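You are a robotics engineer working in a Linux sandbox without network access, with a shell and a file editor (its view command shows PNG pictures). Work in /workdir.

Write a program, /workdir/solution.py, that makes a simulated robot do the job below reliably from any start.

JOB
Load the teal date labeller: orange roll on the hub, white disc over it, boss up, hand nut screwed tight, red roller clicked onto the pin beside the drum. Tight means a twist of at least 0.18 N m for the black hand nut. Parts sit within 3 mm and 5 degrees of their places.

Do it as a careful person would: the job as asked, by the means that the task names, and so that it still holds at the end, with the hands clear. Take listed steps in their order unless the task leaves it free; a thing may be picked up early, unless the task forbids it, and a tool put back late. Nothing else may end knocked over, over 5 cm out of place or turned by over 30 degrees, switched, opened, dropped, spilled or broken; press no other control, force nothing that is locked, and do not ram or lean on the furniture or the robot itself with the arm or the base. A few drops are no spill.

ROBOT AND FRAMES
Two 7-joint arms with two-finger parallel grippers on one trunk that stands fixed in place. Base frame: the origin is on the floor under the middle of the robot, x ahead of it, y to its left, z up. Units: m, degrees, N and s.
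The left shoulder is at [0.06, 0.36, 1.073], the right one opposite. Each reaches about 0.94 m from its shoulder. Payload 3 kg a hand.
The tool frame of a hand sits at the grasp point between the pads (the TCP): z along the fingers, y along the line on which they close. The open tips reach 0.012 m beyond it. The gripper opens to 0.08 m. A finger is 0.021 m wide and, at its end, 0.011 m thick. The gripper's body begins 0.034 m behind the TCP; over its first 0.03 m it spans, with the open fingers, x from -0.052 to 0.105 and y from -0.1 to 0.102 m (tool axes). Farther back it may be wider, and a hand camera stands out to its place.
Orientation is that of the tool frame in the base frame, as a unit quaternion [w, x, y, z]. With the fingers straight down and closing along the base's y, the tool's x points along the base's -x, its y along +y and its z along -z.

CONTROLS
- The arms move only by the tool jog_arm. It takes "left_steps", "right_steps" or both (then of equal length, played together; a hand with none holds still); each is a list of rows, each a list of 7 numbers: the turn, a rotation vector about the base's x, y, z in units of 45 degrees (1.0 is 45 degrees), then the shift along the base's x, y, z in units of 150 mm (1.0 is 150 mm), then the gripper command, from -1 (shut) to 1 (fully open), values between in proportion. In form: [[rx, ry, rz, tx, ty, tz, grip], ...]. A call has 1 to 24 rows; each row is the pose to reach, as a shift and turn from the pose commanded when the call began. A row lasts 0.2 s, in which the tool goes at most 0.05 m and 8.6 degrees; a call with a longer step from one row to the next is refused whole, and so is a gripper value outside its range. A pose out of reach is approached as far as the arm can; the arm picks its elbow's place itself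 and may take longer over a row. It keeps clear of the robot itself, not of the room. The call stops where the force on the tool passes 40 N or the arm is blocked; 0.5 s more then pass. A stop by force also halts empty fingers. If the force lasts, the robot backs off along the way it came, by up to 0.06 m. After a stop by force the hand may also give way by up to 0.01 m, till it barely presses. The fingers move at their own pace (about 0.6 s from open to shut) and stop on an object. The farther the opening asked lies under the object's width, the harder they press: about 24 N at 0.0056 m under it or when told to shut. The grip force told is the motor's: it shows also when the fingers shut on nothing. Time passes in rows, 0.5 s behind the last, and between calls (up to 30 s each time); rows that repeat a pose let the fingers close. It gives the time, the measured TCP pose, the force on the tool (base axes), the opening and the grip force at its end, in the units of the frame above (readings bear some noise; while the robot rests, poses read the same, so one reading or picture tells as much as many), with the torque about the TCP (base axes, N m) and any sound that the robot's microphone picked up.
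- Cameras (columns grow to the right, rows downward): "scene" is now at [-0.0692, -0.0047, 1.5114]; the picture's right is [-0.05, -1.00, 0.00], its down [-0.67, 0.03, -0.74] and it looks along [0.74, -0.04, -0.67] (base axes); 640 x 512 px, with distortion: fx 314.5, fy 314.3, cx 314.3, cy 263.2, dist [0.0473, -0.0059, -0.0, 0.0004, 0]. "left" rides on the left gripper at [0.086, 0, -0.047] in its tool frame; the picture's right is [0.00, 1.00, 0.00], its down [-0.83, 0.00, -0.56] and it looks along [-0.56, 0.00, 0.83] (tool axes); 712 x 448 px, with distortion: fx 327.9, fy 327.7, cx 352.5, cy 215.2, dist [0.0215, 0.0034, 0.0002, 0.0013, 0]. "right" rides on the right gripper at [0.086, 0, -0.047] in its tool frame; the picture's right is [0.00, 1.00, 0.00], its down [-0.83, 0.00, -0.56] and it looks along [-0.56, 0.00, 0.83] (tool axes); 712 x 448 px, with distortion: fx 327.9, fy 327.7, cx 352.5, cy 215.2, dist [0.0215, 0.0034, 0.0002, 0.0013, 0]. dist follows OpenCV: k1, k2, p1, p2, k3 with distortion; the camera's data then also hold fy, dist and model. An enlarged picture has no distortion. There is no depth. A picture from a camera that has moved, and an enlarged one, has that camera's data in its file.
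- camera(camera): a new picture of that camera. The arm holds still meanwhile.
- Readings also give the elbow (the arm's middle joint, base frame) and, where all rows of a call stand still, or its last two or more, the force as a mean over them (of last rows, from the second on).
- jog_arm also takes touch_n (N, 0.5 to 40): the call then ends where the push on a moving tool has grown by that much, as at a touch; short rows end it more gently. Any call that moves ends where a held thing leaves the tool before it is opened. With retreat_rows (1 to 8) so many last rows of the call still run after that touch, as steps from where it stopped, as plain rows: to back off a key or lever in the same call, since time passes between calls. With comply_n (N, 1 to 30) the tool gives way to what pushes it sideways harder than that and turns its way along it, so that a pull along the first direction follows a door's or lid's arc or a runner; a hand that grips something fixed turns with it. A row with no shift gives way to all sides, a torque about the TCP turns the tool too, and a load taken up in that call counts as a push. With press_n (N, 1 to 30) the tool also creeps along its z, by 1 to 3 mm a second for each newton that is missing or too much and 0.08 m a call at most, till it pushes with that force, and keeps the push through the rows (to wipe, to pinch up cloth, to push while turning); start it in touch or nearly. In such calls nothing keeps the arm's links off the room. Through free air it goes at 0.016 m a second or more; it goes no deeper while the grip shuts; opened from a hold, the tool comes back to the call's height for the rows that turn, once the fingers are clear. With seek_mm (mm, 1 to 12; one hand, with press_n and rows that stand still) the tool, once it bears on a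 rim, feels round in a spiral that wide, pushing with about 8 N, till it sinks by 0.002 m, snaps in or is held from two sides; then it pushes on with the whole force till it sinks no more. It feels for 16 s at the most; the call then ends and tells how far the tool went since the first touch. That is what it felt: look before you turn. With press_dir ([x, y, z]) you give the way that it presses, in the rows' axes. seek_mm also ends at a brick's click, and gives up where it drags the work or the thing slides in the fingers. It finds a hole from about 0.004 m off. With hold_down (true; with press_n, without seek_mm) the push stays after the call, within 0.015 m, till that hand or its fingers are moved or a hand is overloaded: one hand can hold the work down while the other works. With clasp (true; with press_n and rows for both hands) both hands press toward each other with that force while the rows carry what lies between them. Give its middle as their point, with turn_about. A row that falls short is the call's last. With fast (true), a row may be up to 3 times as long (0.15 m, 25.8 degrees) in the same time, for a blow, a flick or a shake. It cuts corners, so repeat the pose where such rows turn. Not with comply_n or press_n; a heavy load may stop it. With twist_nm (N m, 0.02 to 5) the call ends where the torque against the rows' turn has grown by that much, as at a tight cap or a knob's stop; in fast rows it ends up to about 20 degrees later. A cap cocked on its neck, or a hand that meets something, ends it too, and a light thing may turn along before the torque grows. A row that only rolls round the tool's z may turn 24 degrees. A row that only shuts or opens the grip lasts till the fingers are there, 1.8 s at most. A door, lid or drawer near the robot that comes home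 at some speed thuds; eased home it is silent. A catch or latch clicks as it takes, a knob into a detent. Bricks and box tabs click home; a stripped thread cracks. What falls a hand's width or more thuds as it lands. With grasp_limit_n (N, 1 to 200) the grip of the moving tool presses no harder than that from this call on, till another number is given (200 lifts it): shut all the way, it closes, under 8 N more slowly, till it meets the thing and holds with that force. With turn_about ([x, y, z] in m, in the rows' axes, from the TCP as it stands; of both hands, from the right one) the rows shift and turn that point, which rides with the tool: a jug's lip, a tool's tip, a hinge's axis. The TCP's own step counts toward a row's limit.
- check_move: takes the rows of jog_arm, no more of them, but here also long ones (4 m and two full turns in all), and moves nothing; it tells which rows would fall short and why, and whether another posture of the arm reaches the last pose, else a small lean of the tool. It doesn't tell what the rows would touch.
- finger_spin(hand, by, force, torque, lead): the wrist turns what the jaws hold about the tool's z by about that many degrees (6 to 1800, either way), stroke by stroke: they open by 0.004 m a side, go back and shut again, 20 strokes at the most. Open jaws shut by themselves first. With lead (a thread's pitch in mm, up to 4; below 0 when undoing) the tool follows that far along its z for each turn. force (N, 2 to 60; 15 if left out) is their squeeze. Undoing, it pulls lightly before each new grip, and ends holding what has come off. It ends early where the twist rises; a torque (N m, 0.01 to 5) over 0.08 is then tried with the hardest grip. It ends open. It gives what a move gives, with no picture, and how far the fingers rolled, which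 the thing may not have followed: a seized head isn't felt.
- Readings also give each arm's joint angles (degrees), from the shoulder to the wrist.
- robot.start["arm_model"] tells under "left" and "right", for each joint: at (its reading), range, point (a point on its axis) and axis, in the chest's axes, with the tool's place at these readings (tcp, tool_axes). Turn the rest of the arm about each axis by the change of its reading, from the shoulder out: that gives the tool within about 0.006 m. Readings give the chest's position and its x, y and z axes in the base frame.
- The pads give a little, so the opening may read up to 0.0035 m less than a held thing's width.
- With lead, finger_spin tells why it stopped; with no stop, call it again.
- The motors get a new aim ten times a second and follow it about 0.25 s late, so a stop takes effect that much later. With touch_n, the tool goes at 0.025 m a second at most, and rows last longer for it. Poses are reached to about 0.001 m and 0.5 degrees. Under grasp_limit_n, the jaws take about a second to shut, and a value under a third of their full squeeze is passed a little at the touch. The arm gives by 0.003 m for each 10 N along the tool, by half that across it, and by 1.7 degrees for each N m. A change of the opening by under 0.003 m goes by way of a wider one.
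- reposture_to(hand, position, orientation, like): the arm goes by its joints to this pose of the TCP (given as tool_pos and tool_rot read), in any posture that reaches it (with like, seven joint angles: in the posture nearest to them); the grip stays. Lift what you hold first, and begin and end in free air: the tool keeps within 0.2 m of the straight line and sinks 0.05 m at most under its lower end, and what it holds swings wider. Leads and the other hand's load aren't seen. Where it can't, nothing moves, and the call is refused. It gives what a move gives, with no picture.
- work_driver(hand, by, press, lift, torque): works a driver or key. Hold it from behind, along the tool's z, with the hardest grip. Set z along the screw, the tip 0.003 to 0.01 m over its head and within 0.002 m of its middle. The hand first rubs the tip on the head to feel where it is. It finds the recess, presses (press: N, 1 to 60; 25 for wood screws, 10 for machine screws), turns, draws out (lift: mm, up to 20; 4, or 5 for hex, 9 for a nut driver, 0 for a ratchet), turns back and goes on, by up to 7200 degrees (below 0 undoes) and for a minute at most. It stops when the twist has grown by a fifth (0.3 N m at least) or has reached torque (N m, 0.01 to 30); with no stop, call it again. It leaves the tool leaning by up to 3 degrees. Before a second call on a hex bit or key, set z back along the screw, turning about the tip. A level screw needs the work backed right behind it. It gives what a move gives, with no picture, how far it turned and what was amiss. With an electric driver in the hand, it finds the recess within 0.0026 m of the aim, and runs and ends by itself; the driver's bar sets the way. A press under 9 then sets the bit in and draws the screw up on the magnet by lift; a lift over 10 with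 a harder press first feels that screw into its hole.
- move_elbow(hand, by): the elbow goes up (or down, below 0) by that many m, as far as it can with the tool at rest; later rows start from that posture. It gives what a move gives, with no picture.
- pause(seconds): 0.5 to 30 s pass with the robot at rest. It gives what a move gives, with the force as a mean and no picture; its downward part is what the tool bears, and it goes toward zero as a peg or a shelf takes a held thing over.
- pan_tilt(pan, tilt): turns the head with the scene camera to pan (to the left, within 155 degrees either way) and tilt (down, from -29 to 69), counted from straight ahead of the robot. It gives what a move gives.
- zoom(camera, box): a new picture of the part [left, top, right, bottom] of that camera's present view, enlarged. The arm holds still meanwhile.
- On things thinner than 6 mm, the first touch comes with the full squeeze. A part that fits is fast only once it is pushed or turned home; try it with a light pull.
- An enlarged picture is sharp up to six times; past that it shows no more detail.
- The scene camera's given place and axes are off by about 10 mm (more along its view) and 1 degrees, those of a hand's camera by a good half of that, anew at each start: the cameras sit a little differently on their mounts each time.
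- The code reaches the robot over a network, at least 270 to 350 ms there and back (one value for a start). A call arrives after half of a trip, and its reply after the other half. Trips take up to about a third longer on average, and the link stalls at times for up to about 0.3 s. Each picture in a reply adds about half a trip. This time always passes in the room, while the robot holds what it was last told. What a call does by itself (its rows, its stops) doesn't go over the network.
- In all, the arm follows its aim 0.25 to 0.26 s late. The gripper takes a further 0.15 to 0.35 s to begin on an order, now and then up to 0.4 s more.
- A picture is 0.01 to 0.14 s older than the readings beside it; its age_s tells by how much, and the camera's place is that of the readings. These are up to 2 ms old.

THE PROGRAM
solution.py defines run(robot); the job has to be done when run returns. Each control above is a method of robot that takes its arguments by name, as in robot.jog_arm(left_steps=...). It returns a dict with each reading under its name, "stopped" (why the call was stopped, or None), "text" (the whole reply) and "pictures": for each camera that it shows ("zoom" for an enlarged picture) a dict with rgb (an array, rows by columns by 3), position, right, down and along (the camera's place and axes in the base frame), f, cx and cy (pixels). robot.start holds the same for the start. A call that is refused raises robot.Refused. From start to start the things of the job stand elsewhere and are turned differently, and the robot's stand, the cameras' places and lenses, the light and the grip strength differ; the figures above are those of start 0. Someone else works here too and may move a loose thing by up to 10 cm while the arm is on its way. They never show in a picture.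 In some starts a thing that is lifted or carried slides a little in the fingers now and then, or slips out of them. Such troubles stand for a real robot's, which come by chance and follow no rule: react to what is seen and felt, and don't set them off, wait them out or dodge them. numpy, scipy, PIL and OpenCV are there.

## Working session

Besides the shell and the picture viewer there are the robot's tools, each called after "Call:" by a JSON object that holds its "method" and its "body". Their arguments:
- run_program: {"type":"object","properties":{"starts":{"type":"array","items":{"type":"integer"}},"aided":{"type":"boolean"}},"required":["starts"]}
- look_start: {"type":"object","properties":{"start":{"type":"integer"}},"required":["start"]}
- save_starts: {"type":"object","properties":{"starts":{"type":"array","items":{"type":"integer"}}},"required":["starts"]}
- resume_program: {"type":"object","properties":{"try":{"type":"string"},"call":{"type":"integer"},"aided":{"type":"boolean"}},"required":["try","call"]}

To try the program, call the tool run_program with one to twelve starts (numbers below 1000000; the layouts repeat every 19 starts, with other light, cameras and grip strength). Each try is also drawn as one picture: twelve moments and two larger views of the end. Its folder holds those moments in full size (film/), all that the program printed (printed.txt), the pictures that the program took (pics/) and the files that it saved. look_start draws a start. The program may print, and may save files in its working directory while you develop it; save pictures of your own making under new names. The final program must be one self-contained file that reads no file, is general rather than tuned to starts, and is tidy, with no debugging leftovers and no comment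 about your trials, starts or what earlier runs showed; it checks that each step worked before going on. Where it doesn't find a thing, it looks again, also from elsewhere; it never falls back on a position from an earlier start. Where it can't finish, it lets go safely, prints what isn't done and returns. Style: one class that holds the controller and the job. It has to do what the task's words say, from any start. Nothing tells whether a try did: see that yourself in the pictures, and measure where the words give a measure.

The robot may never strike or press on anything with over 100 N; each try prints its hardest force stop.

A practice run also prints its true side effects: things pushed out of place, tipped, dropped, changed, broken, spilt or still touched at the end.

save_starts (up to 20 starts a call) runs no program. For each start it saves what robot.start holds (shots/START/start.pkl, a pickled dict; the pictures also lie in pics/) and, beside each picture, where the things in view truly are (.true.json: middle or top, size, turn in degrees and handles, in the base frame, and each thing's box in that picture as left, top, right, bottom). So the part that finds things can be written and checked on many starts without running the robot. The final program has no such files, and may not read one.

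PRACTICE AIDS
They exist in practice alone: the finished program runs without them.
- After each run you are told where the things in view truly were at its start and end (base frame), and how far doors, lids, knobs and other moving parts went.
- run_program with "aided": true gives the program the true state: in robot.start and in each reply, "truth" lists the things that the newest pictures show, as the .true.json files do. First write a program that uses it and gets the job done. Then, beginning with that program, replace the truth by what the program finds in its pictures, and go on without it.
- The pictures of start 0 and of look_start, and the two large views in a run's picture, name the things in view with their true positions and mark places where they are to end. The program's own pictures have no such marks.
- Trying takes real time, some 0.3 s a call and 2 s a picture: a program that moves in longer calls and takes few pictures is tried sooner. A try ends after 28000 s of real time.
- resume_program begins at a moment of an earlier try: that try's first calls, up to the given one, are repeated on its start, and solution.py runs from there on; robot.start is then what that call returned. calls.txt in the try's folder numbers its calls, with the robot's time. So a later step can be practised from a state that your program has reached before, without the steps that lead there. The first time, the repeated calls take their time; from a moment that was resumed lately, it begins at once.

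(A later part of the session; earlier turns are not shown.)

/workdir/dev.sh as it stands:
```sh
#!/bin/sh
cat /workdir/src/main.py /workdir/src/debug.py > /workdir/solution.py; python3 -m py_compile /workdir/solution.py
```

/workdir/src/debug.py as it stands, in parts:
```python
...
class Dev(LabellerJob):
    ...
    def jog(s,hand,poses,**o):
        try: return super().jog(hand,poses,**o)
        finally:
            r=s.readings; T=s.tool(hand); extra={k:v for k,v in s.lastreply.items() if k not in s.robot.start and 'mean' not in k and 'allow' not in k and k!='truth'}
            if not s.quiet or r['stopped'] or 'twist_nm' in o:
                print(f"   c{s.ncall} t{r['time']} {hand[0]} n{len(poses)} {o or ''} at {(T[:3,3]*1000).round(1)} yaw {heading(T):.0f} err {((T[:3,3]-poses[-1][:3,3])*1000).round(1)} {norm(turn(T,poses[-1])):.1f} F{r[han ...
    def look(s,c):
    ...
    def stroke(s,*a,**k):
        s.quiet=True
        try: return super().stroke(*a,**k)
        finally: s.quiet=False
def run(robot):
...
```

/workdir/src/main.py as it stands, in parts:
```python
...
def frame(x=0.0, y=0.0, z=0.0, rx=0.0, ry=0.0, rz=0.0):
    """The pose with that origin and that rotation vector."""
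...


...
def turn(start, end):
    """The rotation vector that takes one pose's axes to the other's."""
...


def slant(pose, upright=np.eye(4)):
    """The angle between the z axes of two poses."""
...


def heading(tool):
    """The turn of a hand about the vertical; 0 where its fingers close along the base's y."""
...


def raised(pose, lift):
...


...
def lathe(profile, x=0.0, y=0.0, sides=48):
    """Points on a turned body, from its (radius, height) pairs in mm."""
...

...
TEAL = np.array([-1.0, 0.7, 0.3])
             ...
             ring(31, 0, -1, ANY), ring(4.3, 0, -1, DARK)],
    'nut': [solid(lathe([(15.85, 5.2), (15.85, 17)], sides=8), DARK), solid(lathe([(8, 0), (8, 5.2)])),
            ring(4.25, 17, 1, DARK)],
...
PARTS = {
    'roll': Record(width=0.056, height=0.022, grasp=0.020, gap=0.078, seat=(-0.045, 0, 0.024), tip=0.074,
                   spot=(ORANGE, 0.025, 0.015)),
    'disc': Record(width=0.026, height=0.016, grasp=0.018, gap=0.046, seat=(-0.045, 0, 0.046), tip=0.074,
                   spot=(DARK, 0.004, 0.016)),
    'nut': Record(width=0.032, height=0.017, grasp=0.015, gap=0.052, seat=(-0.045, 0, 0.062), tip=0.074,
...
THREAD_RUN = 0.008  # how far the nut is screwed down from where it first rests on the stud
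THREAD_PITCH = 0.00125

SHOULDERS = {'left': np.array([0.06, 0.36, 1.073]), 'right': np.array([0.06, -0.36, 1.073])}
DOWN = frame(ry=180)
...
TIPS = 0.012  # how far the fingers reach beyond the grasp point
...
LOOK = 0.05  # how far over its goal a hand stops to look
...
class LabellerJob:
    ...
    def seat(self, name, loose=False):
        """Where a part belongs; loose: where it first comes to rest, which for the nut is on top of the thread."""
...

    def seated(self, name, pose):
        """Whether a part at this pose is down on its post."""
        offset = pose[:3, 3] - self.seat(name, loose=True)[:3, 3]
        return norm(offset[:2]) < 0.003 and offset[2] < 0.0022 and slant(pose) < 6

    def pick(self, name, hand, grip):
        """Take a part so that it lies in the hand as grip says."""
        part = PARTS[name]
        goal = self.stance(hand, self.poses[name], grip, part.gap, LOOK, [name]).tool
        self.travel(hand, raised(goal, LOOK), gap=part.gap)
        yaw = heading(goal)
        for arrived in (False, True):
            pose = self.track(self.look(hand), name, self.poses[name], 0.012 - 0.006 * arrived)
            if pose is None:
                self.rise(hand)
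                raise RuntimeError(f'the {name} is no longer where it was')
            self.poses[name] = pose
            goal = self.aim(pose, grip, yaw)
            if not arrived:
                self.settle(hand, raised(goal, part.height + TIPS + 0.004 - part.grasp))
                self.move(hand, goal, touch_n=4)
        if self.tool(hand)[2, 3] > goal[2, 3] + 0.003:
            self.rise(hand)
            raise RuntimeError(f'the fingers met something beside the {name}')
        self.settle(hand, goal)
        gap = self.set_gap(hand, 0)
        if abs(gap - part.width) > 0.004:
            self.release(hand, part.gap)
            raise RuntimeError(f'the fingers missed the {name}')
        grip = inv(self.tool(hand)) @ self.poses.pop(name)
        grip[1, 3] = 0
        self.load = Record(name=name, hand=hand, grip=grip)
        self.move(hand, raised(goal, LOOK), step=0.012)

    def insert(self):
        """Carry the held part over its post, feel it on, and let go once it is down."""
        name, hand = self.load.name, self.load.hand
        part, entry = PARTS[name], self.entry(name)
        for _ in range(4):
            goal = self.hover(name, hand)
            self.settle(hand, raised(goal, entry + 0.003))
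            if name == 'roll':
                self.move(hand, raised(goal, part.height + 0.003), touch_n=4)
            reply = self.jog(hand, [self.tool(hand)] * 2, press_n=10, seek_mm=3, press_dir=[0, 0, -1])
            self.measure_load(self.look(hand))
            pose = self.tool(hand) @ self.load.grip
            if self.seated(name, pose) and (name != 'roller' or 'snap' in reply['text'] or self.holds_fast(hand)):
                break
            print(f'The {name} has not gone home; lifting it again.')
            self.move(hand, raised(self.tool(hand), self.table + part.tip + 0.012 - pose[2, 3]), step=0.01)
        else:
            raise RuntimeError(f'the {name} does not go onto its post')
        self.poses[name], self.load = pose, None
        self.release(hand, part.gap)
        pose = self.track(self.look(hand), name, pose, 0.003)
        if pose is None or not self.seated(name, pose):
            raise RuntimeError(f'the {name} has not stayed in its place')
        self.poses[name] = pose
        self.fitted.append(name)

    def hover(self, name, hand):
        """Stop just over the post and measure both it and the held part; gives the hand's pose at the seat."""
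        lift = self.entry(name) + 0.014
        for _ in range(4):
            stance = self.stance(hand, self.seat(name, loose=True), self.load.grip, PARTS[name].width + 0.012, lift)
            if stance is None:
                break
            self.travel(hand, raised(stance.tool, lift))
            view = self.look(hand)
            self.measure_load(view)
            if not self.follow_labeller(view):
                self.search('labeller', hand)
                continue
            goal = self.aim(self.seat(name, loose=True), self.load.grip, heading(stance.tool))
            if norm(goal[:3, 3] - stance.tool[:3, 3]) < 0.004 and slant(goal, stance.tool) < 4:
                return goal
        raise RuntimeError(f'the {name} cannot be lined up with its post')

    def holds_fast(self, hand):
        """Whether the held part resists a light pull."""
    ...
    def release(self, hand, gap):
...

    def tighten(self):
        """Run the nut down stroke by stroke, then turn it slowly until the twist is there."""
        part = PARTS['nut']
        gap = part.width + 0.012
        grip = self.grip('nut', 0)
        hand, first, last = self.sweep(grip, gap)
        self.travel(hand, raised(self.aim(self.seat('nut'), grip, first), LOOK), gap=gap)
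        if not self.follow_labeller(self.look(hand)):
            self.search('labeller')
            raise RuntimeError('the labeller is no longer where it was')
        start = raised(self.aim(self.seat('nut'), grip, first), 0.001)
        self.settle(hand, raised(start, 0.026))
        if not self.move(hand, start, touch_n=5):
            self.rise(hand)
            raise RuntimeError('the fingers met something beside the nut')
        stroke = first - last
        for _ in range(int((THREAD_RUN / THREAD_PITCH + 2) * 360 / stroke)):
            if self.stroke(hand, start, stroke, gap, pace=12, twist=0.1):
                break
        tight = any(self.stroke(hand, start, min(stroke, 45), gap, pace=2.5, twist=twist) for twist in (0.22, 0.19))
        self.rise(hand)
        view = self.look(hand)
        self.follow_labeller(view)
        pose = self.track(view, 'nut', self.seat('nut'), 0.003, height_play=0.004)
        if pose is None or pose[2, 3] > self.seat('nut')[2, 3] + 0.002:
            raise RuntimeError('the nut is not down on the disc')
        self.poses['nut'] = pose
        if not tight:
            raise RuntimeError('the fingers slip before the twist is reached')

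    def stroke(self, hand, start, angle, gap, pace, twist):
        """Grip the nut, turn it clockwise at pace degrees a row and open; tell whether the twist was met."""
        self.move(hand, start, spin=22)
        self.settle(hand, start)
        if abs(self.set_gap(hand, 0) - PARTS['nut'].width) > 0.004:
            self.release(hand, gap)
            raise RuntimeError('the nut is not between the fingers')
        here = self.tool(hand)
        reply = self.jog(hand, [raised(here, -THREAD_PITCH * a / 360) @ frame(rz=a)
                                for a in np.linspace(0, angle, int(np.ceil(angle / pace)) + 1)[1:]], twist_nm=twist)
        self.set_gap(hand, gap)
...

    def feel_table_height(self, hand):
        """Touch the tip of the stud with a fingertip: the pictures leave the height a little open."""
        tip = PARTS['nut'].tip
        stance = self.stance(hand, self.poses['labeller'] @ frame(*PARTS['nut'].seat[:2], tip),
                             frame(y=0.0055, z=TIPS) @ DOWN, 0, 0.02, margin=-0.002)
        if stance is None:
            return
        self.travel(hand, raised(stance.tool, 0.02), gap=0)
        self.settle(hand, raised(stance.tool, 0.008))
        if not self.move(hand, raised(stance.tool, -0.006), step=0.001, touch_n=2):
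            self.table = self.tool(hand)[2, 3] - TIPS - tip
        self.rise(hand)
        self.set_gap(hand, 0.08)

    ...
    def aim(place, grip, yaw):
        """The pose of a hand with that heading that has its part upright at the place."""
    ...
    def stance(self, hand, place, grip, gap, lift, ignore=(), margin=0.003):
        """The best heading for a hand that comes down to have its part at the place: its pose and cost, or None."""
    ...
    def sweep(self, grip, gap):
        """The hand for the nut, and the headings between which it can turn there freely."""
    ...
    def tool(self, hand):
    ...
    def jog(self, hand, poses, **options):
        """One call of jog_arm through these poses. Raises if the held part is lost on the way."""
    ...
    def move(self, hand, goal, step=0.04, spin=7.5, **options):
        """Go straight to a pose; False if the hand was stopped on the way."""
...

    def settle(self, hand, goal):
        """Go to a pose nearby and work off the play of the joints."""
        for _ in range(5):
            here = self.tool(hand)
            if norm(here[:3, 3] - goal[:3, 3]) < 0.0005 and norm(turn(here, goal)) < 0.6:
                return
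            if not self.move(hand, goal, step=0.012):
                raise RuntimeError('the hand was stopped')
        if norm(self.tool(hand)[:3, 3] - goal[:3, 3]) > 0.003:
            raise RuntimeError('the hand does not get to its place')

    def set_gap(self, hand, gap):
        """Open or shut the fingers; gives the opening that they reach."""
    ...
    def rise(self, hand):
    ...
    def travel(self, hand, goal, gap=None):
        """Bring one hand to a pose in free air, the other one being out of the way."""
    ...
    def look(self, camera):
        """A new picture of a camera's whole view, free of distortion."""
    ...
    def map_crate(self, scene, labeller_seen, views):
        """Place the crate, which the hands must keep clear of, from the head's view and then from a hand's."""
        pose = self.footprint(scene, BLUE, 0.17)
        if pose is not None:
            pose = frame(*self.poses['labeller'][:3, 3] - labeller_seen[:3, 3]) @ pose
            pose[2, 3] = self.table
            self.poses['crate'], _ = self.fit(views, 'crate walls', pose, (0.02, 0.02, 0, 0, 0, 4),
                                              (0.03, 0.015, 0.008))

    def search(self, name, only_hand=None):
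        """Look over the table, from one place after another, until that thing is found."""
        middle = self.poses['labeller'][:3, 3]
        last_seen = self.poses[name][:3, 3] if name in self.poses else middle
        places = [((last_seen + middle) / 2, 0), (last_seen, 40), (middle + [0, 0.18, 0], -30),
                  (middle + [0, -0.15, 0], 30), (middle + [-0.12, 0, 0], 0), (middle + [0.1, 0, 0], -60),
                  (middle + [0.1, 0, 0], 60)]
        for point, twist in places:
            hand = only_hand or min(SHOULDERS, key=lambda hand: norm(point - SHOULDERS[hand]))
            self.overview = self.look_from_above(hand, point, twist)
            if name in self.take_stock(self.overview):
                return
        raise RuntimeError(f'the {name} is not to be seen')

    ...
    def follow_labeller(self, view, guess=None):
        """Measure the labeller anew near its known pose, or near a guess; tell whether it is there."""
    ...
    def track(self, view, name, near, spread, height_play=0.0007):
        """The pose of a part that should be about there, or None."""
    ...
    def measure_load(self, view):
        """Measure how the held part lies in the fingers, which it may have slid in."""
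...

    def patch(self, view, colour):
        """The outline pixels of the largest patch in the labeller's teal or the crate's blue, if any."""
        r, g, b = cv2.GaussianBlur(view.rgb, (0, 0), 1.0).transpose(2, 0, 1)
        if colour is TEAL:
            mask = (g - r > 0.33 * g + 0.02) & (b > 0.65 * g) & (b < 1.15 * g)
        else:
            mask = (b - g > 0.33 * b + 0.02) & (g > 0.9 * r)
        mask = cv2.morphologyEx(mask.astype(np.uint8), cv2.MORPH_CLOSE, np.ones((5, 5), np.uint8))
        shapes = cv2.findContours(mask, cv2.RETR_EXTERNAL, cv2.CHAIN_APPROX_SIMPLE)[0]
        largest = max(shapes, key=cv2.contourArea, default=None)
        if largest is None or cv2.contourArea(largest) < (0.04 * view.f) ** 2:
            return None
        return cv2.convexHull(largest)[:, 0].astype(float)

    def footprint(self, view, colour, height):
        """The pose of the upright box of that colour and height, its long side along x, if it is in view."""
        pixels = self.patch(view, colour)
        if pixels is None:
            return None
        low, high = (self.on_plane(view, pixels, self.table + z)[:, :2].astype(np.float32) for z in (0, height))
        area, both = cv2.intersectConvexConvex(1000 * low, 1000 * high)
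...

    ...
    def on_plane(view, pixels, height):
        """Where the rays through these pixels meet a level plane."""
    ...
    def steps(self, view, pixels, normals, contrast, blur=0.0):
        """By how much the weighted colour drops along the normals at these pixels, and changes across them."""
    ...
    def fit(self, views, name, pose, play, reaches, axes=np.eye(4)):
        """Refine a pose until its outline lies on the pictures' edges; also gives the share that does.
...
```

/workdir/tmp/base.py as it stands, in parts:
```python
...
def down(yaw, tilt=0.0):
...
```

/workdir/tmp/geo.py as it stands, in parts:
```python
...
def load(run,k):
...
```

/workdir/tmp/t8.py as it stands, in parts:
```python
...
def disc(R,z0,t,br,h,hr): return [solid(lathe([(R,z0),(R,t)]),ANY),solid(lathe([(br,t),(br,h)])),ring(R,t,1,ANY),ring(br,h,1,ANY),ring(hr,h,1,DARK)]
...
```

```bash
cd /workdir && python3 - <<'E'
p='/workdir/src/main.py'; s=open(p).read()
def rep(a,b,n=1):
    global s
    assert s.count(a)==n,(s.count(a),a); s=s.replace(a,b)
def between(a,b,new):
    global s
    i=s.index(a); k=s.index(b,i); s=s[:i]+new+s[k:]
rep("lathe([(15.85, 5.2), (15.85, 17)], sides=8)","lathe([(16, 5.2), (16, 17)], sides=8)")
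between("    def patch(self","    def footprint(self",'''    def patch(self, view, colour):
        """The outline pixels of the largest nearby patch in the labeller's teal or the crate's blue, if any."""
        r, g, b = cv2.GaussianBlur(view.rgb, (0, 0), 1.0).transpose(2, 0, 1)
        if colour is TEAL:
            mask, farthest = (g - r > 0.22 * g + 0.02) & (b > 0.7 * g) & (b < 1.15 * g), 1.0
        else:
            mask, farthest = (b - g > 0.2 * b + 0.02) & (g > 0.9 * r), 1.5
        mask = cv2.morphologyEx(mask.astype(np.uint8), cv2.MORPH_CLOSE, np.ones((5, 5), np.uint8))
        shapes = cv2.findContours(mask, cv2.RETR_EXTERNAL, cv2.CHAIN_APPROX_SIMPLE)[0]
        for shape in sorted(shapes, key=cv2.contourArea, reverse=True):
            if (cv2.contourArea(shape) > (0.04 * view.f) ** 2
                    and norm(self.on_plane(view, shape.mean(0), self.table)[0, :2]) < farthest):
                return cv2.convexHull(shape)[:, 0].astype(float)
        return None

''')
between("            self.poses['crate'], _ = self.fit(","    def search(self",'''            fits = [self.fit(views, 'crate walls', pose @ frame(rz=quarter), (0.02, 0.02, 0, 0, 0, 4),
                             (0.05, 0.03, 0.015, 0.008)) for quarter in (0, 90)]
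            self.poses['crate'] = max(fits, key=lambda fit: fit[1])[0]

''')
between("    def seated(self","    def pick(self",'''    def seated(self, name, pose, within=0.003):
        """Whether a part at this pose is down on its post."""
        offset = pose[:3, 3] - self.seat(name, loose=True)[:3, 3]
        return norm(offset[:2]) < within and offset[2] < 0.0022 and slant(pose) < 6

''')
between("    def insert(self","    def hover(self",'''    def insert(self):
        """Carry the held part over its post, push it on, and let go once it is down."""
        name, hand = self.load.name, self.load.hand
        part = PARTS[name]
        for _ in range(4):
            clicked = self.push_on(name, hand, self.hover(name, hand))
            self.measure_load(self.look(hand))
            pose = self.tool(hand) @ self.load.grip
            if self.seated(name, pose, 0.008) and (name != 'roller' or clicked or self.holds_fast(hand)):
                break
            print(f'The {name} has not gone home; lifting it again.')
            if not self.move(hand, raised(self.tool(hand), self.table + part.tip + 0.012 - pose[2, 3]), touch_n=8):
                break
        else:
            raise RuntimeError(f'the {name} does not go onto its post')
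        self.poses[name], self.load = pose, None
        self.release(hand, part.gap)
        view = self.look(hand)
        self.follow_labeller(view)
        pose = self.track(view, name, pose, 0.003)
        if pose is None or not self.seated(name, pose):
            raise RuntimeError(f'the {name} has not stayed in its place')
        self.poses[name] = pose
        self.fitted.append(name)

    def push_on(self, name, hand, goal):
        """Lower the held part, feel for the hole if it lands on the post's tip, and press; tell whether it clicked."""
        entry = self.entry(name)
        self.settle(hand, raised(goal, entry + 0.003))
        self.move(hand, raised(goal, entry - 0.005), step=0.002, touch_n=4)
        on_tip = self.tool(hand)[2, 3] - goal[2, 3] > entry - 0.001
        feel = {'seek_mm': 3} if on_tip else {'comply_n': 2}
        return 'snap' in self.jog(hand, [self.tool(hand)] * 2, press_n=10, press_dir=[0, 0, -1], **feel)['text']

''')
between("    def tighten(self","    def feel_table_height(self",'''    def tighten(self):
        """Screw the nut down stroke by stroke until the twist is there, and see that it is down on the disc."""
        gap, grip = PARTS['nut'].width + 0.012, self.grip('nut', 0)
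        hand, first, last = self.sweep(grip, gap)
        self.travel(hand, raised(self.aim(self.seat('nut'), grip, first), LOOK), gap=gap)
        if not self.follow_labeller(self.look(hand)):
            self.search('labeller')
            raise RuntimeError('the labeller is no longer where it was')
        start = raised(self.aim(self.seat('nut'), grip, first), 0.001)
        self.settle(hand, raised(start, 0.026), within=0.001)
        if not self.move(hand, start, touch_n=5):
            self.rise(hand)
            raise RuntimeError('the fingers met something beside the nut')
        twists = []
        for _ in range(int((THREAD_RUN / THREAD_PITCH + 2) * 360 / (first - last))):
            twists += self.stroke(hand, start, last, gap)
            if self.is_tight(twists):
                break
        self.rise(hand)
        view = self.look(hand)
        self.follow_labeller(view)
        pose = self.track(view, 'nut', self.seat('nut'), 0.003, height_play=0.004)
        if pose is None or pose[2, 3] > self.seat('nut')[2, 3] + 0.002:
            raise RuntimeError('the nut is not down on the disc')
        self.poses['nut'] = pose
        if not self.is_tight(twists):
            raise RuntimeError('the fingers slip before the twist is reached')

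    def stroke(self, hand, start, last, gap):
        """Turn the nut clockwise up to the last heading: briskly while it runs free, then in small steps.

        Gives the twist felt after each of those steps.
        """
        self.move(hand, start, spin=22)
        self.settle(hand, start, within=0.001)
        if abs(self.set_gap(hand, 0) - PARTS['nut'].width) > 0.004:
            self.release(hand, gap)
            raise RuntimeError('the nut is not between the fingers')
        here, twists = self.tool(hand), []
        angles = np.arange(12, heading(here) - last + 1, 12)
        if self.jog(hand, [raised(here, -THREAD_PITCH * angle / 360) @ frame(rz=angle) for angle in angles],
                    twist_nm=0.1)['stopped']:
            for _ in range(int((heading(self.tool(hand)) - last) / 4)):
                twists.append(self.jog(hand, [self.tool(hand) @ frame(rz=4)])[hand + '_wrist_torque'][2])
                if self.is_tight(twists):
                    break
        self.set_gap(hand, gap)
        return twists

    @staticmethod
    def is_tight(twists):
        """Whether the latest twists exceed the one asked for, by a margin that covers their noise."""
        return any(sum(twists[-count:]) / count > TIGHT + margin for count, margin in ((3, 0.07), (12, 0.025)))

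''')
rep("THREAD_PITCH = 0.00125\n","THREAD_PITCH = 0.00125\nTIGHT = 0.18  # N m\n")
rep("""    def settle(self, hand, goal):""","""    def settle(self, hand, goal, within=0.0006):""")
rep("if norm(here[:3, 3] - goal[:3, 3]) < 0.0005 and norm(turn(here, goal)) < 0.6:","if norm(here[:3, 3] - goal[:3, 3]) < within and norm(turn(here, goal)) < 0.8:")
rep("self.settle(hand, raised(goal, part.height + TIPS + 0.004 - part.grasp))","self.settle(hand, raised(goal, part.height + TIPS + 0.004 - part.grasp), within=0.0015)")
rep("self.settle(hand, raised(stance.tool, 0.008))","self.settle(hand, raised(stance.tool, 0.008), within=0.001)")
open(p,'w').write(s)
p='/workdir/src/debug.py'; s=open(p).read()
rep("""        try: return super().stroke(*a,**k)
""","""        try:
            r=super().stroke(*a,**k)
            if r: print('  TWISTS',r)
            return r
""")
rep("""{r['stopped'] or ''} {extra or ''}""","""{(r['stopped'] or '')[:70]} { {k:v for k,v in extra.items() if 'stopped' not in k} or ''}""")
open(p,'w').write(s)
E
./dev.sh
```

```text
(no output)
```

Call:
{"method": "run_program", "body": {"starts": [0,1,2,3,4,5,6,7,8,9,10,11], "aided": true}}

```text
start 0: the program ran to its end; ended at 146 s after 89 calls; force stops 0; side effects: dl roll is still touched; picture: runs/014_start0/film.png
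truly, at the start (base frame, m): date labeller middle [0.634, -0.038, 0.887], turned 14.0 degrees; orange label roll middle [0.583, 0.153, 0.861], turned 45.0 degrees; white guide disc middle [0.704, 0.151, 0.858], turned -52.0 degrees; black hand nut middle [0.658, -0.21, 0.858], turned 68.0 degrees; red ink roller middle [0.721, -0.152, 0.87], turned -10.0 degrees; bench scale tare button middle [0.789, 0.275, 0.869], slid to -0.0 (shut 0.0, open 0.002)
truly, at the end (base frame, m): date labeller middle [0.634, -0.038, 0.887], turned 14.0 degrees; orange label roll middle [0.591, -0.049, 0.947], turned 29.0 degrees; white guide disc middle [0.704, 0.151, 0.858], turned -52.0 degrees; black hand nut middle [0.658, -0.21, 0.858], turned 68.0 degrees; red ink roller middle [0.721, -0.152, 0.87], turned -10.0 degrees; goods-in card middle [0.855, 0.145, 0.85], turned -87.0 degrees; bench scale tare button middle [0.789, 0.275, 0.869], slid to -0.0 (shut 0.0, open 0.002); picking crate middle [1.025, -0.095, 0.935], turned 0.0 degrees
truly, parts that move: bench scale tare button slides from 0 (shut) to 2 (open) mm: -0 at the start, -0 to -0 on the way, -0 at the end; ink pad lid turns from 0 (shut) to 175 (open) degrees: -0 at the start, -0 to -0 on the way, -0 at the end; scale power switch turns from -9 (shut) to 9 (open) degrees: -9 at the start, -9 to -9 on the way, -9 at the end
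 0.1 0. ] truth [0.634, -0.038, 0.887] yaw 14.0 tilt 0 [0.85, 0.924]
   c81 t136.4 l n1  at [591.3 -49.3 948.3] yaw -37 err [ 0.6 -0.3  0.3] 0.3 F[-0.2, 0.2, -0.8] T[0.03, -0.02, -0.01] gap 0.0552 23.5  
   c82 t137.5 l n1  at [591.2 -49.3 948.1] yaw -37 err [ 0.5 -0.3  0.1] 0.3 F[-0.5, -0.1, -0.1] T[0.04, -0.03, 0.0] gap 0.0552 24.4  
   c83 t138.5 l n1  at [590.2 -48.2 948.1] yaw -38 err [-0.5  0.8  0.1] 0.4 F[0.3, 0.2, -0.1] T[0.0, 0.0, -0.01] gap 0.0552 24.0  
   c84 t139.6 l n1  at [591.1 -49.4 947.7] yaw -38 err [ 0.4 -0.4 -0.3] 0.4 F[0.5, 0.6, 0.0] T[-0.03, -0.02, 0.0] gap 0.0552 24.2  
   c85 t140.7 l n1  at [590.3 -49.1 948.6] yaw -37 err [-0.4 -0.1  0.6] 0.5 F[-0.7, -0.3, -0.4] T[0.0, 0.01, 0.02] gap 0.0552 23.6  
   c86 t142.5 l n5 {'touch_n': 4} at [591.3 -48.  939.2] yaw -37 err [ 0.6  1.  -0.8] 0.4 F[0.0, 1.1, 0.1] T[0.04, -0.02, 0.0] gap 0.0552 23.5  
   c87 t143.8 l n2 {'press_n': 10, 'press_dir': [0, 0, -1], 'comply_n': 2} at [591.1 -47.9 930.4] yaw -37 err [-0.2  0.1 -8.8] 0.0 F[-0.1, -0.3, -0.8] T[-0.03, 0.0, 0.02] gap 0.0552 24.3  
  LOOK 21 c88 left insert
  fit roll [measure_load] [591.6 -47.6 910. ] yaw -15.8 slant 0.3 share 0.88 moved [-0.  0. -0.] truth [0.591, -0.048, 0.92] yaw 29.0 tilt 0 [0.909, 0.931]
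  LOAD roll change [ 0. -0.  0.] [ 0.1 -0.1 -0. ] now [-0.4  0.7 20.4]
The roll has not gone home; lifting it again.
   c89 t146.3 l n1 {'touch_n': 8} at [591.3 -48.6 957.5] yaw -37 err [ 0.2 -0.7  0.4] 0.0 F[-0.5, 0.4, 0.2] T[0.01, 0.03, 0.0] gap 0.0552 24.0  
Trying to put the roll on the hub: the roll does not go onto its post.
Trying to put the roll on the hub: there is no free place for the roll.
Trying to put the roll on the hub: there is no free place for the roll.
Trying to put the roll on the hub: there is no free place for the roll.
Trying to put the roll on the hub: there is no free place for the roll.
Trying to put the roll on the hub: there is no free place for the roll.
Trying to clear the hands: there is no free place for the roll.
Trying to clear the hands: there is no free place for the roll.
Trying to clear the hands: there is no free place for the roll.
Trying to clear the hands: there is no free place for the roll.
Trying to clear the hands: there is no free place for the roll.
Trying to clear the hands: there is no free place for the roll.
Not done: put the roll on the hub; put the disc over the roll; put the nut on the stud; screw the nut tight; click the roller onto its pin
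real 174 cpu 7 calls 89 sim 146.3

start 1: the program ran to its end; ended at 137 s after 83 calls; force stops 0; side effects: dl roll is still touched; picture: runs/014_start1/film.png
truly, at the start (base frame, m): date labeller middle [0.605, -0.1, 0.887], turned -93.0 degrees; orange label roll middle [0.532, 0.089, 0.861], turned 68.0 degrees; white guide disc middle [0.662, 0.08, 0.858], turned -30.0 degrees; black hand nut middle [0.543, -0.262, 0.858], turned -119.0 degrees; red ink roller middle [0.74, -0.176, 0.87], turned -135.0 degrees; bench scale tare button middle [0.739, 0.175, 0.869], slid to -0.0 (shut 0.0, open 0.002); scale power switch middle [0.739, 0.288, 0.872], turned to -9.0 degrees (shut -9.0, open 9.0); goods-in card middle [0.805, 0.045, 0.85], turned -87.0 degrees; bench scale middle [0.825, 0.23, 0.859], turned -90.0 degrees
truly, at the end (base frame, m): date labeller middle [0.605, -0.1, 0.887], turned -93.0 degrees; orange label roll middle [0.607, -0.054, 0.946], turned 62.0 degrees; white guide disc middle [0.662, 0.08, 0.858], turned -30.0 degrees; black hand nut middle [0.543, -0.262, 0.858], turned -119.0 degrees; red ink roller middle [0.74, -0.176, 0.87], turned -135.0 degrees; goods-in card middle [0.805, 0.045, 0.85], turned -87.0 degrees; bench scale tare button middle [0.739, 0.175, 0.869], slid to -0.0 (shut 0.0, open 0.002); bench scale middle [0.825, 0.23, 0.859], turned -90.0 degrees; scale power switch middle [0.739, 0.288, 0.872], turned to -9.0 degrees (shut -9.0, open 9.0); ink pad lid middle [0.963, 0.045, 0.866], turned to -0.0 degrees (shut 0.0, open 175.0); red ink pad middle [0.966, 0.045, 0.857], turned -90.0 degrees; picking crate middle [0.975, -0.195, 0.935], turned 0.0 degrees
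truly, parts that move: bench scale tare button slides from 0 (shut) to 2 (open) mm: -0 at the start, -0 to -0 on the way, -0 at the end; scale power switch turns from -9 (shut) to 9 (open) degrees: -9 at the start, -9 to -9 on the way, -9 at the end; ink pad lid turns from 0 (shut) to 175 (open) degrees: -0 at the start, -0 to -0 on the way, -0 at the end
fting it again.
   c77 t129.5 l n1 {'touch_n': 8} at [607.6 -55.6 956.2] yaw -37 err [-0.2  0.  -0. ] 0.4 F[0.3, 0.5, -1.5] T[-0.01, 0.02, -0.02] gap 0.0542 38.8  
  LOOK 20 c78 left hover
  fit roll [measure_load] [607.2 -55.6 936.2] yaw -7.0 slant 0.5 share 0.95 moved [ 0.  -0.1 -0. ] truth [0.607, -0.055, 0.947] yaw 62.0 tilt 0 [0.936, 0.958]
  LOAD roll change [-0.1 -0.   0. ] [ 0.1 -0.  -0. ] now [ 0.3 -0.  20. ]
  fit labeller [follow_labeller] [ 605.  -100.4  850.3] yaw -92.3 slant 0.0 share 0.76 moved [-0.4  0.   0. ] truth [0.605, -0.1, 0.887] yaw -93.0 tilt 0 [0.85, 0.924]
   c79 t131.2 l n1  at [606.7 -55.5 947.6] yaw -37 err [-0.3  0.1  0.3] 0.4 F[-0.7, 0.4, 0.1] T[-0.02, -0.03, 0.03] gap 0.0542 38.8  
   c80 t133.1 l n5 {'touch_n': 4} at [607.7 -55.7 939.5] yaw -37 err [ 0.7 -0.1  0.2] 0.4 F[-0.2, -0.7, 0.5] T[0.03, 0.0, 0.0] gap 0.0542 39.1  
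   c81 t134.4 l n2 {'press_n': 10, 'press_dir': [0, 0, -1], 'comply_n': 2} at [607.6 -55.5 930.9] yaw -37 err [-0.1  0.2 -8.6] 0.7 F[-0.3, 0.8, -0.8] T[-0.04, -0.02, -0.01] gap 0.0542 38.4  
  LOOK 21 c82 left insert
  fit roll [measure_load] [607.4 -55.3 911. ] yaw -6.6 slant 0.2 share 0.93 moved [-0.1  0.1  0. ] truth [0.606, -0.055, 0.921] yaw 62.0 tilt 0 [0.91, 0.932]
  LOAD roll change [ 0.1  0.  -0. ] [-0.1  0.  -0. ] now [ 0.3  0.  19.9]
The roll has not gone home; lifting it again.
   c83 t136.8 l n1 {'touch_n': 8} at [607.8 -55.2 956. ] yaw -37 err [ 0.2  0.3 -0.2] 0.2 F[-0.2, -0.4, -1.3] T[0.0, -0.02, 0.01] gap 0.0542 38.9  
Trying to put the roll on the hub: the roll does not go onto its post.
Trying to put the roll on the hub: there is no free place for the roll.
Trying to put the roll on the hub: there is no free place for the roll.
Trying to put the roll on the hub: there is no free place for the roll.
Trying to put the roll on the hub: there is no free place for the roll.
Trying to put the roll on the hub: there is no free place for the roll.
Trying to clear the hands: there is no free place for the roll.
Trying to clear the hands: there is no free place for the roll.
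Trying to clear the hands: there is no free place for the roll.
Trying to clear the hands: there is no free place for the roll.
Trying to clear the hands: there is no free place for the roll.
Trying to clear the hands: there is no free place for the roll.
Not done: put the roll on the hub; put the disc over the roll; put the nut on the stud; screw the nut tight; click the roller onto its pin
real 183 cpu 7 calls 83 sim 136.8

start 2: the program ran to its end; ended at 141 s after 84 calls; force stops 0; side effects: dl roll is still touched; picture: runs/014_start2/film.png
truly, at the start (base frame, m): date labeller middle [0.623, 0.033, 0.887], turned -101.0 degrees; orange label roll middle [0.583, 0.244, 0.861], turned -98.0 degrees; white guide disc middle [0.712, 0.24, 0.858], turned 68.0 degrees; black hand nut middle [0.606, -0.128, 0.858], turned 84.0 degrees; red ink roller middle [0.717, -0.117, 0.87], turned 125.0 degrees; bench scale tare button middle [0.789, 0.325, 0.869], slid to -0.0 (shut 0.0, open 0.002)
truly, at the end (base frame, m): date labeller middle [0.623, 0.033, 0.887], turned -101.0 degrees; orange label roll middle [0.631, 0.078, 0.948], turned -112.0 degrees; white guide disc middle [0.712, 0.24, 0.858], turned 68.0 degrees; black hand nut middle [0.606, -0.128, 0.858], turned 84.0 degrees; red ink roller middle [0.717, -0.117, 0.87], turned 125.0 degrees; goods-in card middle [0.855, 0.195, 0.85], turned -87.0 degrees; bench scale tare button middle [0.789, 0.325, 0.869], slid to -0.0 (shut 0.0, open 0.002); bench scale middle [0.875, 0.38, 0.859], turned -90.0 degrees; scale power switch middle [0.789, 0.438, 0.872], turned to -9.0 degrees (shut -9.0, open 9.0); ink pad lid middle [1.013, 0.195, 0.866], turned to -0.0 degrees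 (shut 0.0, open 175.0); red ink pad middle [1.016, 0.195, 0.857], turned -90.0 degrees; picking crate middle [1.025, -0.045, 0.935], turned 0.0 degrees
truly, parts that move: bench scale tare button slides from 0 (shut) to 2 (open) mm: -0 at the start, -0 to -0 on the way, -0 at the end; scale power switch turns from -9 (shut) to 9 (open) degrees: -9 at the start, -9 to -9 on the way, -9 at the end; ink pad lid turns from 0 (shut) to 175 (open) degrees: -0 at the start, -0 to -0 on the way, -0 at the end
2, -0.01, -0.02] gap 0.055 37.1  
  LOOK 20 c78 left hover
  fit roll [measure_load] [631.1  77.7 935.5] yaw -13.8 slant 0.5 share 0.94 moved [ 0.1 -0.1 -0.1] truth [0.631, 0.077, 0.946] yaw -112.0 tilt 1 [0.935, 0.958]
  LOAD roll change [-0.2 -0.1  0.1] [ 0.2 -0.   0. ] now [-0.2  0.8 20.4]
  fit labeller [follow_labeller] [622.5  33.3 850.4] yaw -101.1 slant 0.0 share 0.74 moved [-0.3  0.4  0. ] truth [0.623, 0.033, 0.887] yaw -101.0 tilt 0 [0.85, 0.924]
   c79 t134.3 l n1  at [630.8  76.6 948.8] yaw -26 err [ 0.2 -0.3  1. ] 0.3 F[-0.2, -0.6, -0.5] T[-0.01, -0.02, 0.03] gap 0.055 37.0  
   c80 t135.3 l n1  at [630.9  76.7 947.7] yaw -27 err [ 0.3 -0.2 -0.1] 0.3 F[0.1, 1.3, -0.8] T[-0.02, -0.01, 0.01] gap 0.055 36.8  
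   c81 t137.1 l n4 {'touch_n': 4} at [629.7  77.  939.7] yaw -26 err [-0.9  0.1 -0.1] 0.5 F[1.1, 0.2, -0.2] T[0.02, -0.01, -0.01] gap 0.055 37.0  
   c82 t138.3 l n2 {'press_n': 10, 'press_dir': [0, 0, -1], 'comply_n': 2} at [630.1  76.7 930.7] yaw -26 err [ 0.4 -0.3 -9. ] 0.0 F[-0.3, 1.2, -0.2] T[-0.01, 0.0, 0.01] gap 0.055 37.0  
  LOOK 21 c83 left insert
  fit roll [measure_load] [630.5  77.2 910.4] yaw -13.8 slant 0.3 share 0.94 moved [-0.1  0.1  0.1] truth [0.63, 0.077, 0.921] yaw -112.0 tilt 0 [0.91, 0.932]
  LOAD roll change [ 0.2  0.1 -0.1] [-0.1  0.1 -0. ] now [-0.1  0.9 20.3]
The roll has not gone home; lifting it again.
   c84 t140.9 l n1 {'touch_n': 8} at [630.6  78.2 958.4] yaw -26 err [0.5 1.5 1.7] 0.0 F[-0.4, -0.5, -0.2] T[0.0, -0.02, 0.0] gap 0.055 37.2  
Trying to put the roll on the hub: the roll does not go onto its post.
Trying to put the roll on the hub: there is no free place for the roll.
Trying to put the roll on the hub: there is no free place for the roll.
Trying to put the roll on the hub: there is no free place for the roll.
Trying to put the roll on the hub: there is no free place for the roll.
Trying to put the roll on the hub: there is no free place for the roll.
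Trying to clear the hands: there is no free place for the roll.
Trying to clear the hands: there is no free place for the roll.
Trying to clear the hands: there is no free place for the roll.
Trying to clear the hands: there is no free place for the roll.
Trying to clear the hands: there is no free place for the roll.
Trying to clear the hands: there is no free place for the roll.
Not done: put the roll on the hub; put the disc over the roll; put the nut on the stud; screw the nut tight; click the roller onto its pin
real 173 cpu 8 calls 84 sim 140.9

start 3: the program ran to its end; ended at 143 s after 86 calls; force stops 0; side effects: dl roll is still touched; picture: runs/014_start3/film.png
truly, at the start (base frame, m): date labeller middle [0.693, -0.006, 0.887], turned -87.0 degrees; orange label roll middle [0.703, 0.231, 0.861], turned -132.0 degrees; white guide disc middle [0.802, 0.165, 0.858], turned 104.0 degrees; black hand nut middle [0.591, -0.04, 0.858], turned 154.0 degrees; red ink roller middle [0.827, 0.047, 0.87], turned -63.0 degrees; bench scale tare button middle [0.839, 0.325, 0.869], slid to -0.0 (shut 0.0, open 0.002); scale power switch middle [0.839, 0.438, 0.872], turned to -9.0 degrees (shut -9.0, open 9.0); goods-in card middle [0.891, 0.212, 0.85], turned -84.0 degrees
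truly, at the end (base frame, m): date labeller middle [0.693, -0.006, 0.887], turned -87.0 degrees; orange label roll middle [0.692, 0.039, 0.946], turned -131.0 degrees; white guide disc middle [0.802, 0.165, 0.858], turned 104.0 degrees; black hand nut middle [0.591, -0.04, 0.858], turned 154.0 degrees; red ink roller middle [0.827, 0.047, 0.87], turned -63.0 degrees; goods-in card middle [0.891, 0.212, 0.85], turned -84.0 degrees; bench scale tare button middle [0.839, 0.325, 0.869], slid to -0.0 (shut 0.0, open 0.002); picking crate middle [1.075, -0.045, 0.935], turned 0.0 degrees; ink pad lid middle [1.063, 0.195, 0.866], turned to -0.0 degrees (shut 0.0, open 175.0); red ink pad middle [1.066, 0.195, 0.857], turned -90.0 degrees; bench scale middle [0.925, 0.38, 0.859], turned -90.0 degrees; scale power switch middle [0.839, 0.438, 0.872], turned to -9.0 degrees (shut -9.0, open 9.0)
truly, parts that move: bench scale tare button slides from 0 (shut) to 2 (open) mm: -0 at the start, -0 to -0 on the way, -0 at the end; scale power switch turns from -9 (shut) to 9 (open) degrees: -9 at the start, -9 to -9 on the way, -9 at the end; ink pad lid turns from 0 (shut) to 175 (open) degrees: -0 at the start, -0 to -0 on the way, -0 at the end
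3  38.3 956.4] yaw -27 err [-0.8  0.  -0.6] 0.0 F[0.5, 1.4, -0.3] T[-0.03, 0.05, 0.01] gap 0.0546 21.4  
  LOOK 22 c80 left hover
  fit roll [measure_load] [690.9  38.2 935.9] yaw -0.2 slant 0.4 share 0.91 moved [ 0.1 -0.1 -0. ] truth [0.691, 0.038, 0.946] yaw -132.0 tilt 1 [0.935, 0.958]
  LOAD roll change [-0.1 -0.1  0. ] [ 0.2 -0.1 -0. ] now [ 0.1 -0.1 20.5]
  fit labeller [follow_labeller] [693.   -6.5 850.6] yaw -87.4 slant 0.0 share 0.80 moved [-0.   0.2  0. ] truth [0.693, -0.006, 0.887] yaw -87.0 tilt 0 [0.85, 0.924]
   c81 t136.9 l n1  at [691.6  38.2 949.1] yaw -27 err [ 0.2 -0.2  1. ] 0.2 F[0.4, -0.1, 0.1] T[0.02, 0.0, -0.01] gap 0.0546 20.8  
   c82 t137.9 l n1  at [691.4  38.3 947.7] yaw -27 err [-0.  -0.1 -0.4] 0.1 F[0.4, 0.3, -0.9] T[-0.01, -0.01, 0.02] gap 0.0546 21.0  
   c83 t139.5 l n4 {'touch_n': 4} at [692.4  38.4 939.5] yaw -27 err [ 1.  -0.  -0.6] 0.4 F[1.0, 0.2, -0.7] T[0.01, -0.01, 0.01] gap 0.0546 20.9  
   c84 t140.7 l n2 {'press_n': 10, 'press_dir': [0, 0, -1], 'comply_n': 2} at [692.3  38.4 931.9] yaw -27 err [-0.1  0.  -7.6] 0.1 F[-0.7, 0.3, -0.7] T[0.01, 0.0, 0.01] gap 0.0546 20.9  
  LOOK 23 c85 left insert
  fit roll [measure_load] [691.8  38.6 911.5] yaw 0.2 slant 0.3 share 0.90 moved [-0.1  0.1  0. ] truth [0.692, 0.038, 0.922] yaw -131.0 tilt 1 [0.911, 0.933]
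  LOAD roll change [ 0.1  0.1 -0. ] [-0.2  0.1  0. ] now [ 0.3 -0.  20.4]
The roll has not gone home; lifting it again.
   c86 t143.0 l n1 {'touch_n': 8} at [691.6  39.2 956. ] yaw -27 err [-0.7  0.8 -1. ] 0.1 F[-0.2, 0.3, -0.9] T[-0.01, 0.0, -0.02] gap 0.0546 21.0  
Trying to put the roll on the hub: the roll does not go onto its post.
Trying to put the roll on the hub: there is no free place for the roll.
Trying to put the roll on the hub: there is no free place for the roll.
Trying to put the roll on the hub: there is no free place for the roll.
Trying to put the roll on the hub: there is no free place for the roll.
Trying to clear the hands: there is no free place for the roll.
Trying to clear the hands: there is no free place for the roll.
Trying to clear the hands: there is no free place for the roll.
Trying to clear the hands: there is no free place for the roll.
Trying to clear the hands: there is no free place for the roll.
Trying to clear the hands: there is no free place for the roll.
Not done: put the roll on the hub; put the disc over the roll; put the nut on the stud; screw the nut tight; click the roller onto its pin
real 170 cpu 9 calls 86 sim 143.0

start 4: the program ran to its end; ended at 204 s after 128 calls; force stops 0; side effects: dl roll is still touched; picture: runs/014_start4/film.png
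truly, at the start (base frame, m): date labeller middle [0.635, -0.027, 0.887], turned -89.0 degrees; orange label roll middle [0.547, 0.123, 0.861], turned 72.0 degrees; white guide disc middle [0.649, 0.178, 0.858], turned -104.0 degrees; black hand nut middle [0.54, -0.078, 0.858], turned 167.0 degrees; red ink roller middle [0.615, -0.166, 0.87], turned -17.0 degrees; bench scale tare button middle [0.789, 0.275, 0.869], slid to -0.0 (shut 0.0, open 0.002); scale power switch middle [0.789, 0.388, 0.872], turned to -9.0 degrees (shut -9.0, open 9.0); bench scale middle [0.875, 0.33, 0.859], turned -90.0 degrees
truly, at the end (base frame, m): date labeller middle [0.695, -0.058, 0.887], turned -94.0 degrees; orange label roll middle [0.697, -0.011, 0.945], turned 58.0 degrees; white guide disc middle [0.649, 0.178, 0.858], turned -104.0 degrees; black hand nut middle [0.54, -0.078, 0.858], turned 167.0 degrees; red ink roller middle [0.615, -0.166, 0.87], turned -17.0 degrees; goods-in card middle [0.855, 0.145, 0.85], turned -87.0 degrees; bench scale tare button middle [0.789, 0.275, 0.869], slid to -0.0 (shut 0.0, open 0.002); picking crate middle [1.025, -0.095, 0.935], turned 0.0 degrees; ink pad lid middle [1.013, 0.145, 0.866], turned to -0.0 degrees (shut 0.0, open 175.0); red ink pad middle [1.016, 0.145, 0.857], turned -90.0 degrees; bench scale middle [0.875, 0.33, 0.859], turned -90.0 degrees; scale power switch middle [0.789, 0.388, 0.872], turned to -9.0 degrees (shut -9.0, open 9.0)
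truly, parts that move: bench scale tare button slides from 0 (shut) to 2 (open) mm: -0 at the start, -0 to -0 on the way, -0 at the end; scale power switch turns from -9 (shut) to 9 (open) degrees: -9 at the start, -9 to -9 on the way, -9 at the end; ink pad lid turns from 0 (shut) to 175 (open) degrees: -0 at the start, -0 to -0 on the way, -0 at the end
695.  -58.1 851.3] yaw -93.5 slant 0.0 share 0.76 moved [-0.1  0.2  0. ] truth [0.695, -0.058, 0.887] yaw -94.0 tilt 0 [0.85, 0.924]
   c120 t194.4 r n1  at [697.7 -12.  949.5] yaw 28 err [-0.2  1.2  0.9] 0.5 F[-0.6, 0.4, 0.2] T[0.0, 0.02, 0.03] gap 0.0543 33.3  
   c121 t195.5 r n1  at [697.4 -13.1 947.5] yaw 29 err [-0.5  0.1 -1.1] 0.3 F[-0.1, 0.7, 0.0] T[0.0, 0.01, 0.04] gap 0.0543 33.2  
   c122 t196.6 r n1  at [697.4 -13.6 948.3] yaw 29 err [-0.5 -0.4 -0.3] 0.6 F[-0.7, -0.4, 0.9] T[-0.02, -0.04, 0.03] gap 0.0543 33.0  
   c123 t197.6 r n1  at [698.1 -13.6 949.9] yaw 29 err [ 0.2 -0.4  1.3] 0.3 F[-0.3, 0.0, 0.3] T[0.01, -0.04, 0.01] gap 0.0543 32.6  
   c124 t198.7 r n1  at [698.4 -12.8 948.4] yaw 29 err [ 0.5  0.4 -0.2] 0.2 F[0.5, -0.1, 0.1] T[0.01, 0.01, -0.03] gap 0.0543 33.2  
   c125 t200.3 r n4 {'touch_n': 4} at [697.2 -12.4 939.1] yaw 29 err [-0.7  0.8 -1.5] 0.3 F[0.1, 0.8, -0.2] T[0.02, 0.0, 0.0] gap 0.0543 32.9  
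   c126 t201.5 r n2 {'press_n': 10, 'press_dir': [0, 0, -1], 'comply_n': 2} at [697.3 -12.3 931.3] yaw 29 err [ 0.1  0.1 -7.8] 0.1 F[-0.9, 0.8, 0.0] T[0.0, -0.03, -0.02] gap 0.0543 32.7  
  LOOK 26 c127 right insert
  fit roll [measure_load] [697.  -12.4 911. ] yaw 13.8 slant 0.3 share 0.95 moved [-0.2 -0.1  0.1] truth [0.698, -0.012, 0.92] yaw 58.0 tilt 0 [0.909, 0.931]
  LOAD roll change [ 0.2  0.  -0.1] [ 0.1  0.1 -0. ] now [ 0.3  0.  20.3]
The roll has not gone home; lifting it again.
   c128 t204.0 r n1 {'touch_n': 8} at [697.4 -11.2 956. ] yaw 29 err [ 0.1  1.1 -1.6] 0.1 F[0.4, -0.3, -0.1] T[-0.01, 0.0, -0.01] gap 0.0543 32.3  
Trying to put the roll on the hub: the roll does not go onto its post.
Trying to put the roll on the hub: there is no free place for the roll.
Trying to put the roll on the hub: there is no free place for the roll.
Trying to put the roll on the hub: there is no free place for the roll.
Trying to put the roll on the hub: there is no free place for the roll.
Trying to clear the hands: there is no free place for the roll.
Trying to clear the hands: there is no free place for the roll.
Trying to clear the hands: there is no free place for the roll.
Trying to clear the hands: there is no free place for the roll.
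Trying to clear the hands: there is no free place for the roll.
Trying to clear the hands: there is no free place for the roll.
Not done: put the roll on the hub; put the disc over the roll; put the nut on the stud; screw the nut tight; click the roller onto its pin
real 247 cpu 12 calls 128 sim 204.0

start 5: the program ran to its end; ended at 294 s after 166 calls; force stops 0; side effects: none; picture: runs/014_start5/film.png
truly, at the start (base frame, m): date labeller middle [0.791, -0.121, 0.887], turned 139.0 degrees; orange label roll middle [0.677, 0.087, 0.861], turned 53.0 degrees; white guide disc middle [0.803, 0.121, 0.858], turned -170.0 degrees; black hand nut middle [0.632, -0.233, 0.858], turned 59.0 degrees; red ink roller middle [0.749, -0.261, 0.87], turned 41.0 degrees; bench scale tare button middle [0.889, 0.225, 0.869], slid to -0.0 (shut 0.0, open 0.002)
truly, at the end (base frame, m): date labeller middle [0.791, -0.121, 0.887], turned 139.0 degrees; orange label roll middle [0.821, -0.153, 0.901], turned -20.0 degrees; white guide disc middle [0.803, 0.121, 0.858], turned -170.0 degrees; black hand nut middle [0.632, -0.233, 0.858], turned 59.0 degrees; red ink roller middle [0.749, -0.261, 0.87], turned 41.0 degrees
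truly, parts that move: bench scale tare button slides from 0 (shut) to 2 (open) mm: -0 at the start, -0 to -0 on the way, -0 at the end; ink pad lid turns from 0 (shut) to 175 (open) degrees: -0 at the start, -0 to -0 on the way, -0 at the end; scale power switch turns from -9 (shut) to 9 (open) degrees: -9 at the start, -9 to -9 on the way, -9 at the end
] yaw -170.0 tilt 0 [0.85, 0.866]
  find nut [ 631.2 -233.1  850.5] yaw 12.3 slant 0.0 truth [0.632, -0.233, 0.858] yaw 59.0 tilt 0 [0.85, 0.867]
  find roller [ 748.6 -261.5  850.4] yaw -0.0 slant 0.0 truth [0.749, -0.261, 0.87] yaw 41.0 tilt 0 [0.85, 0.89]
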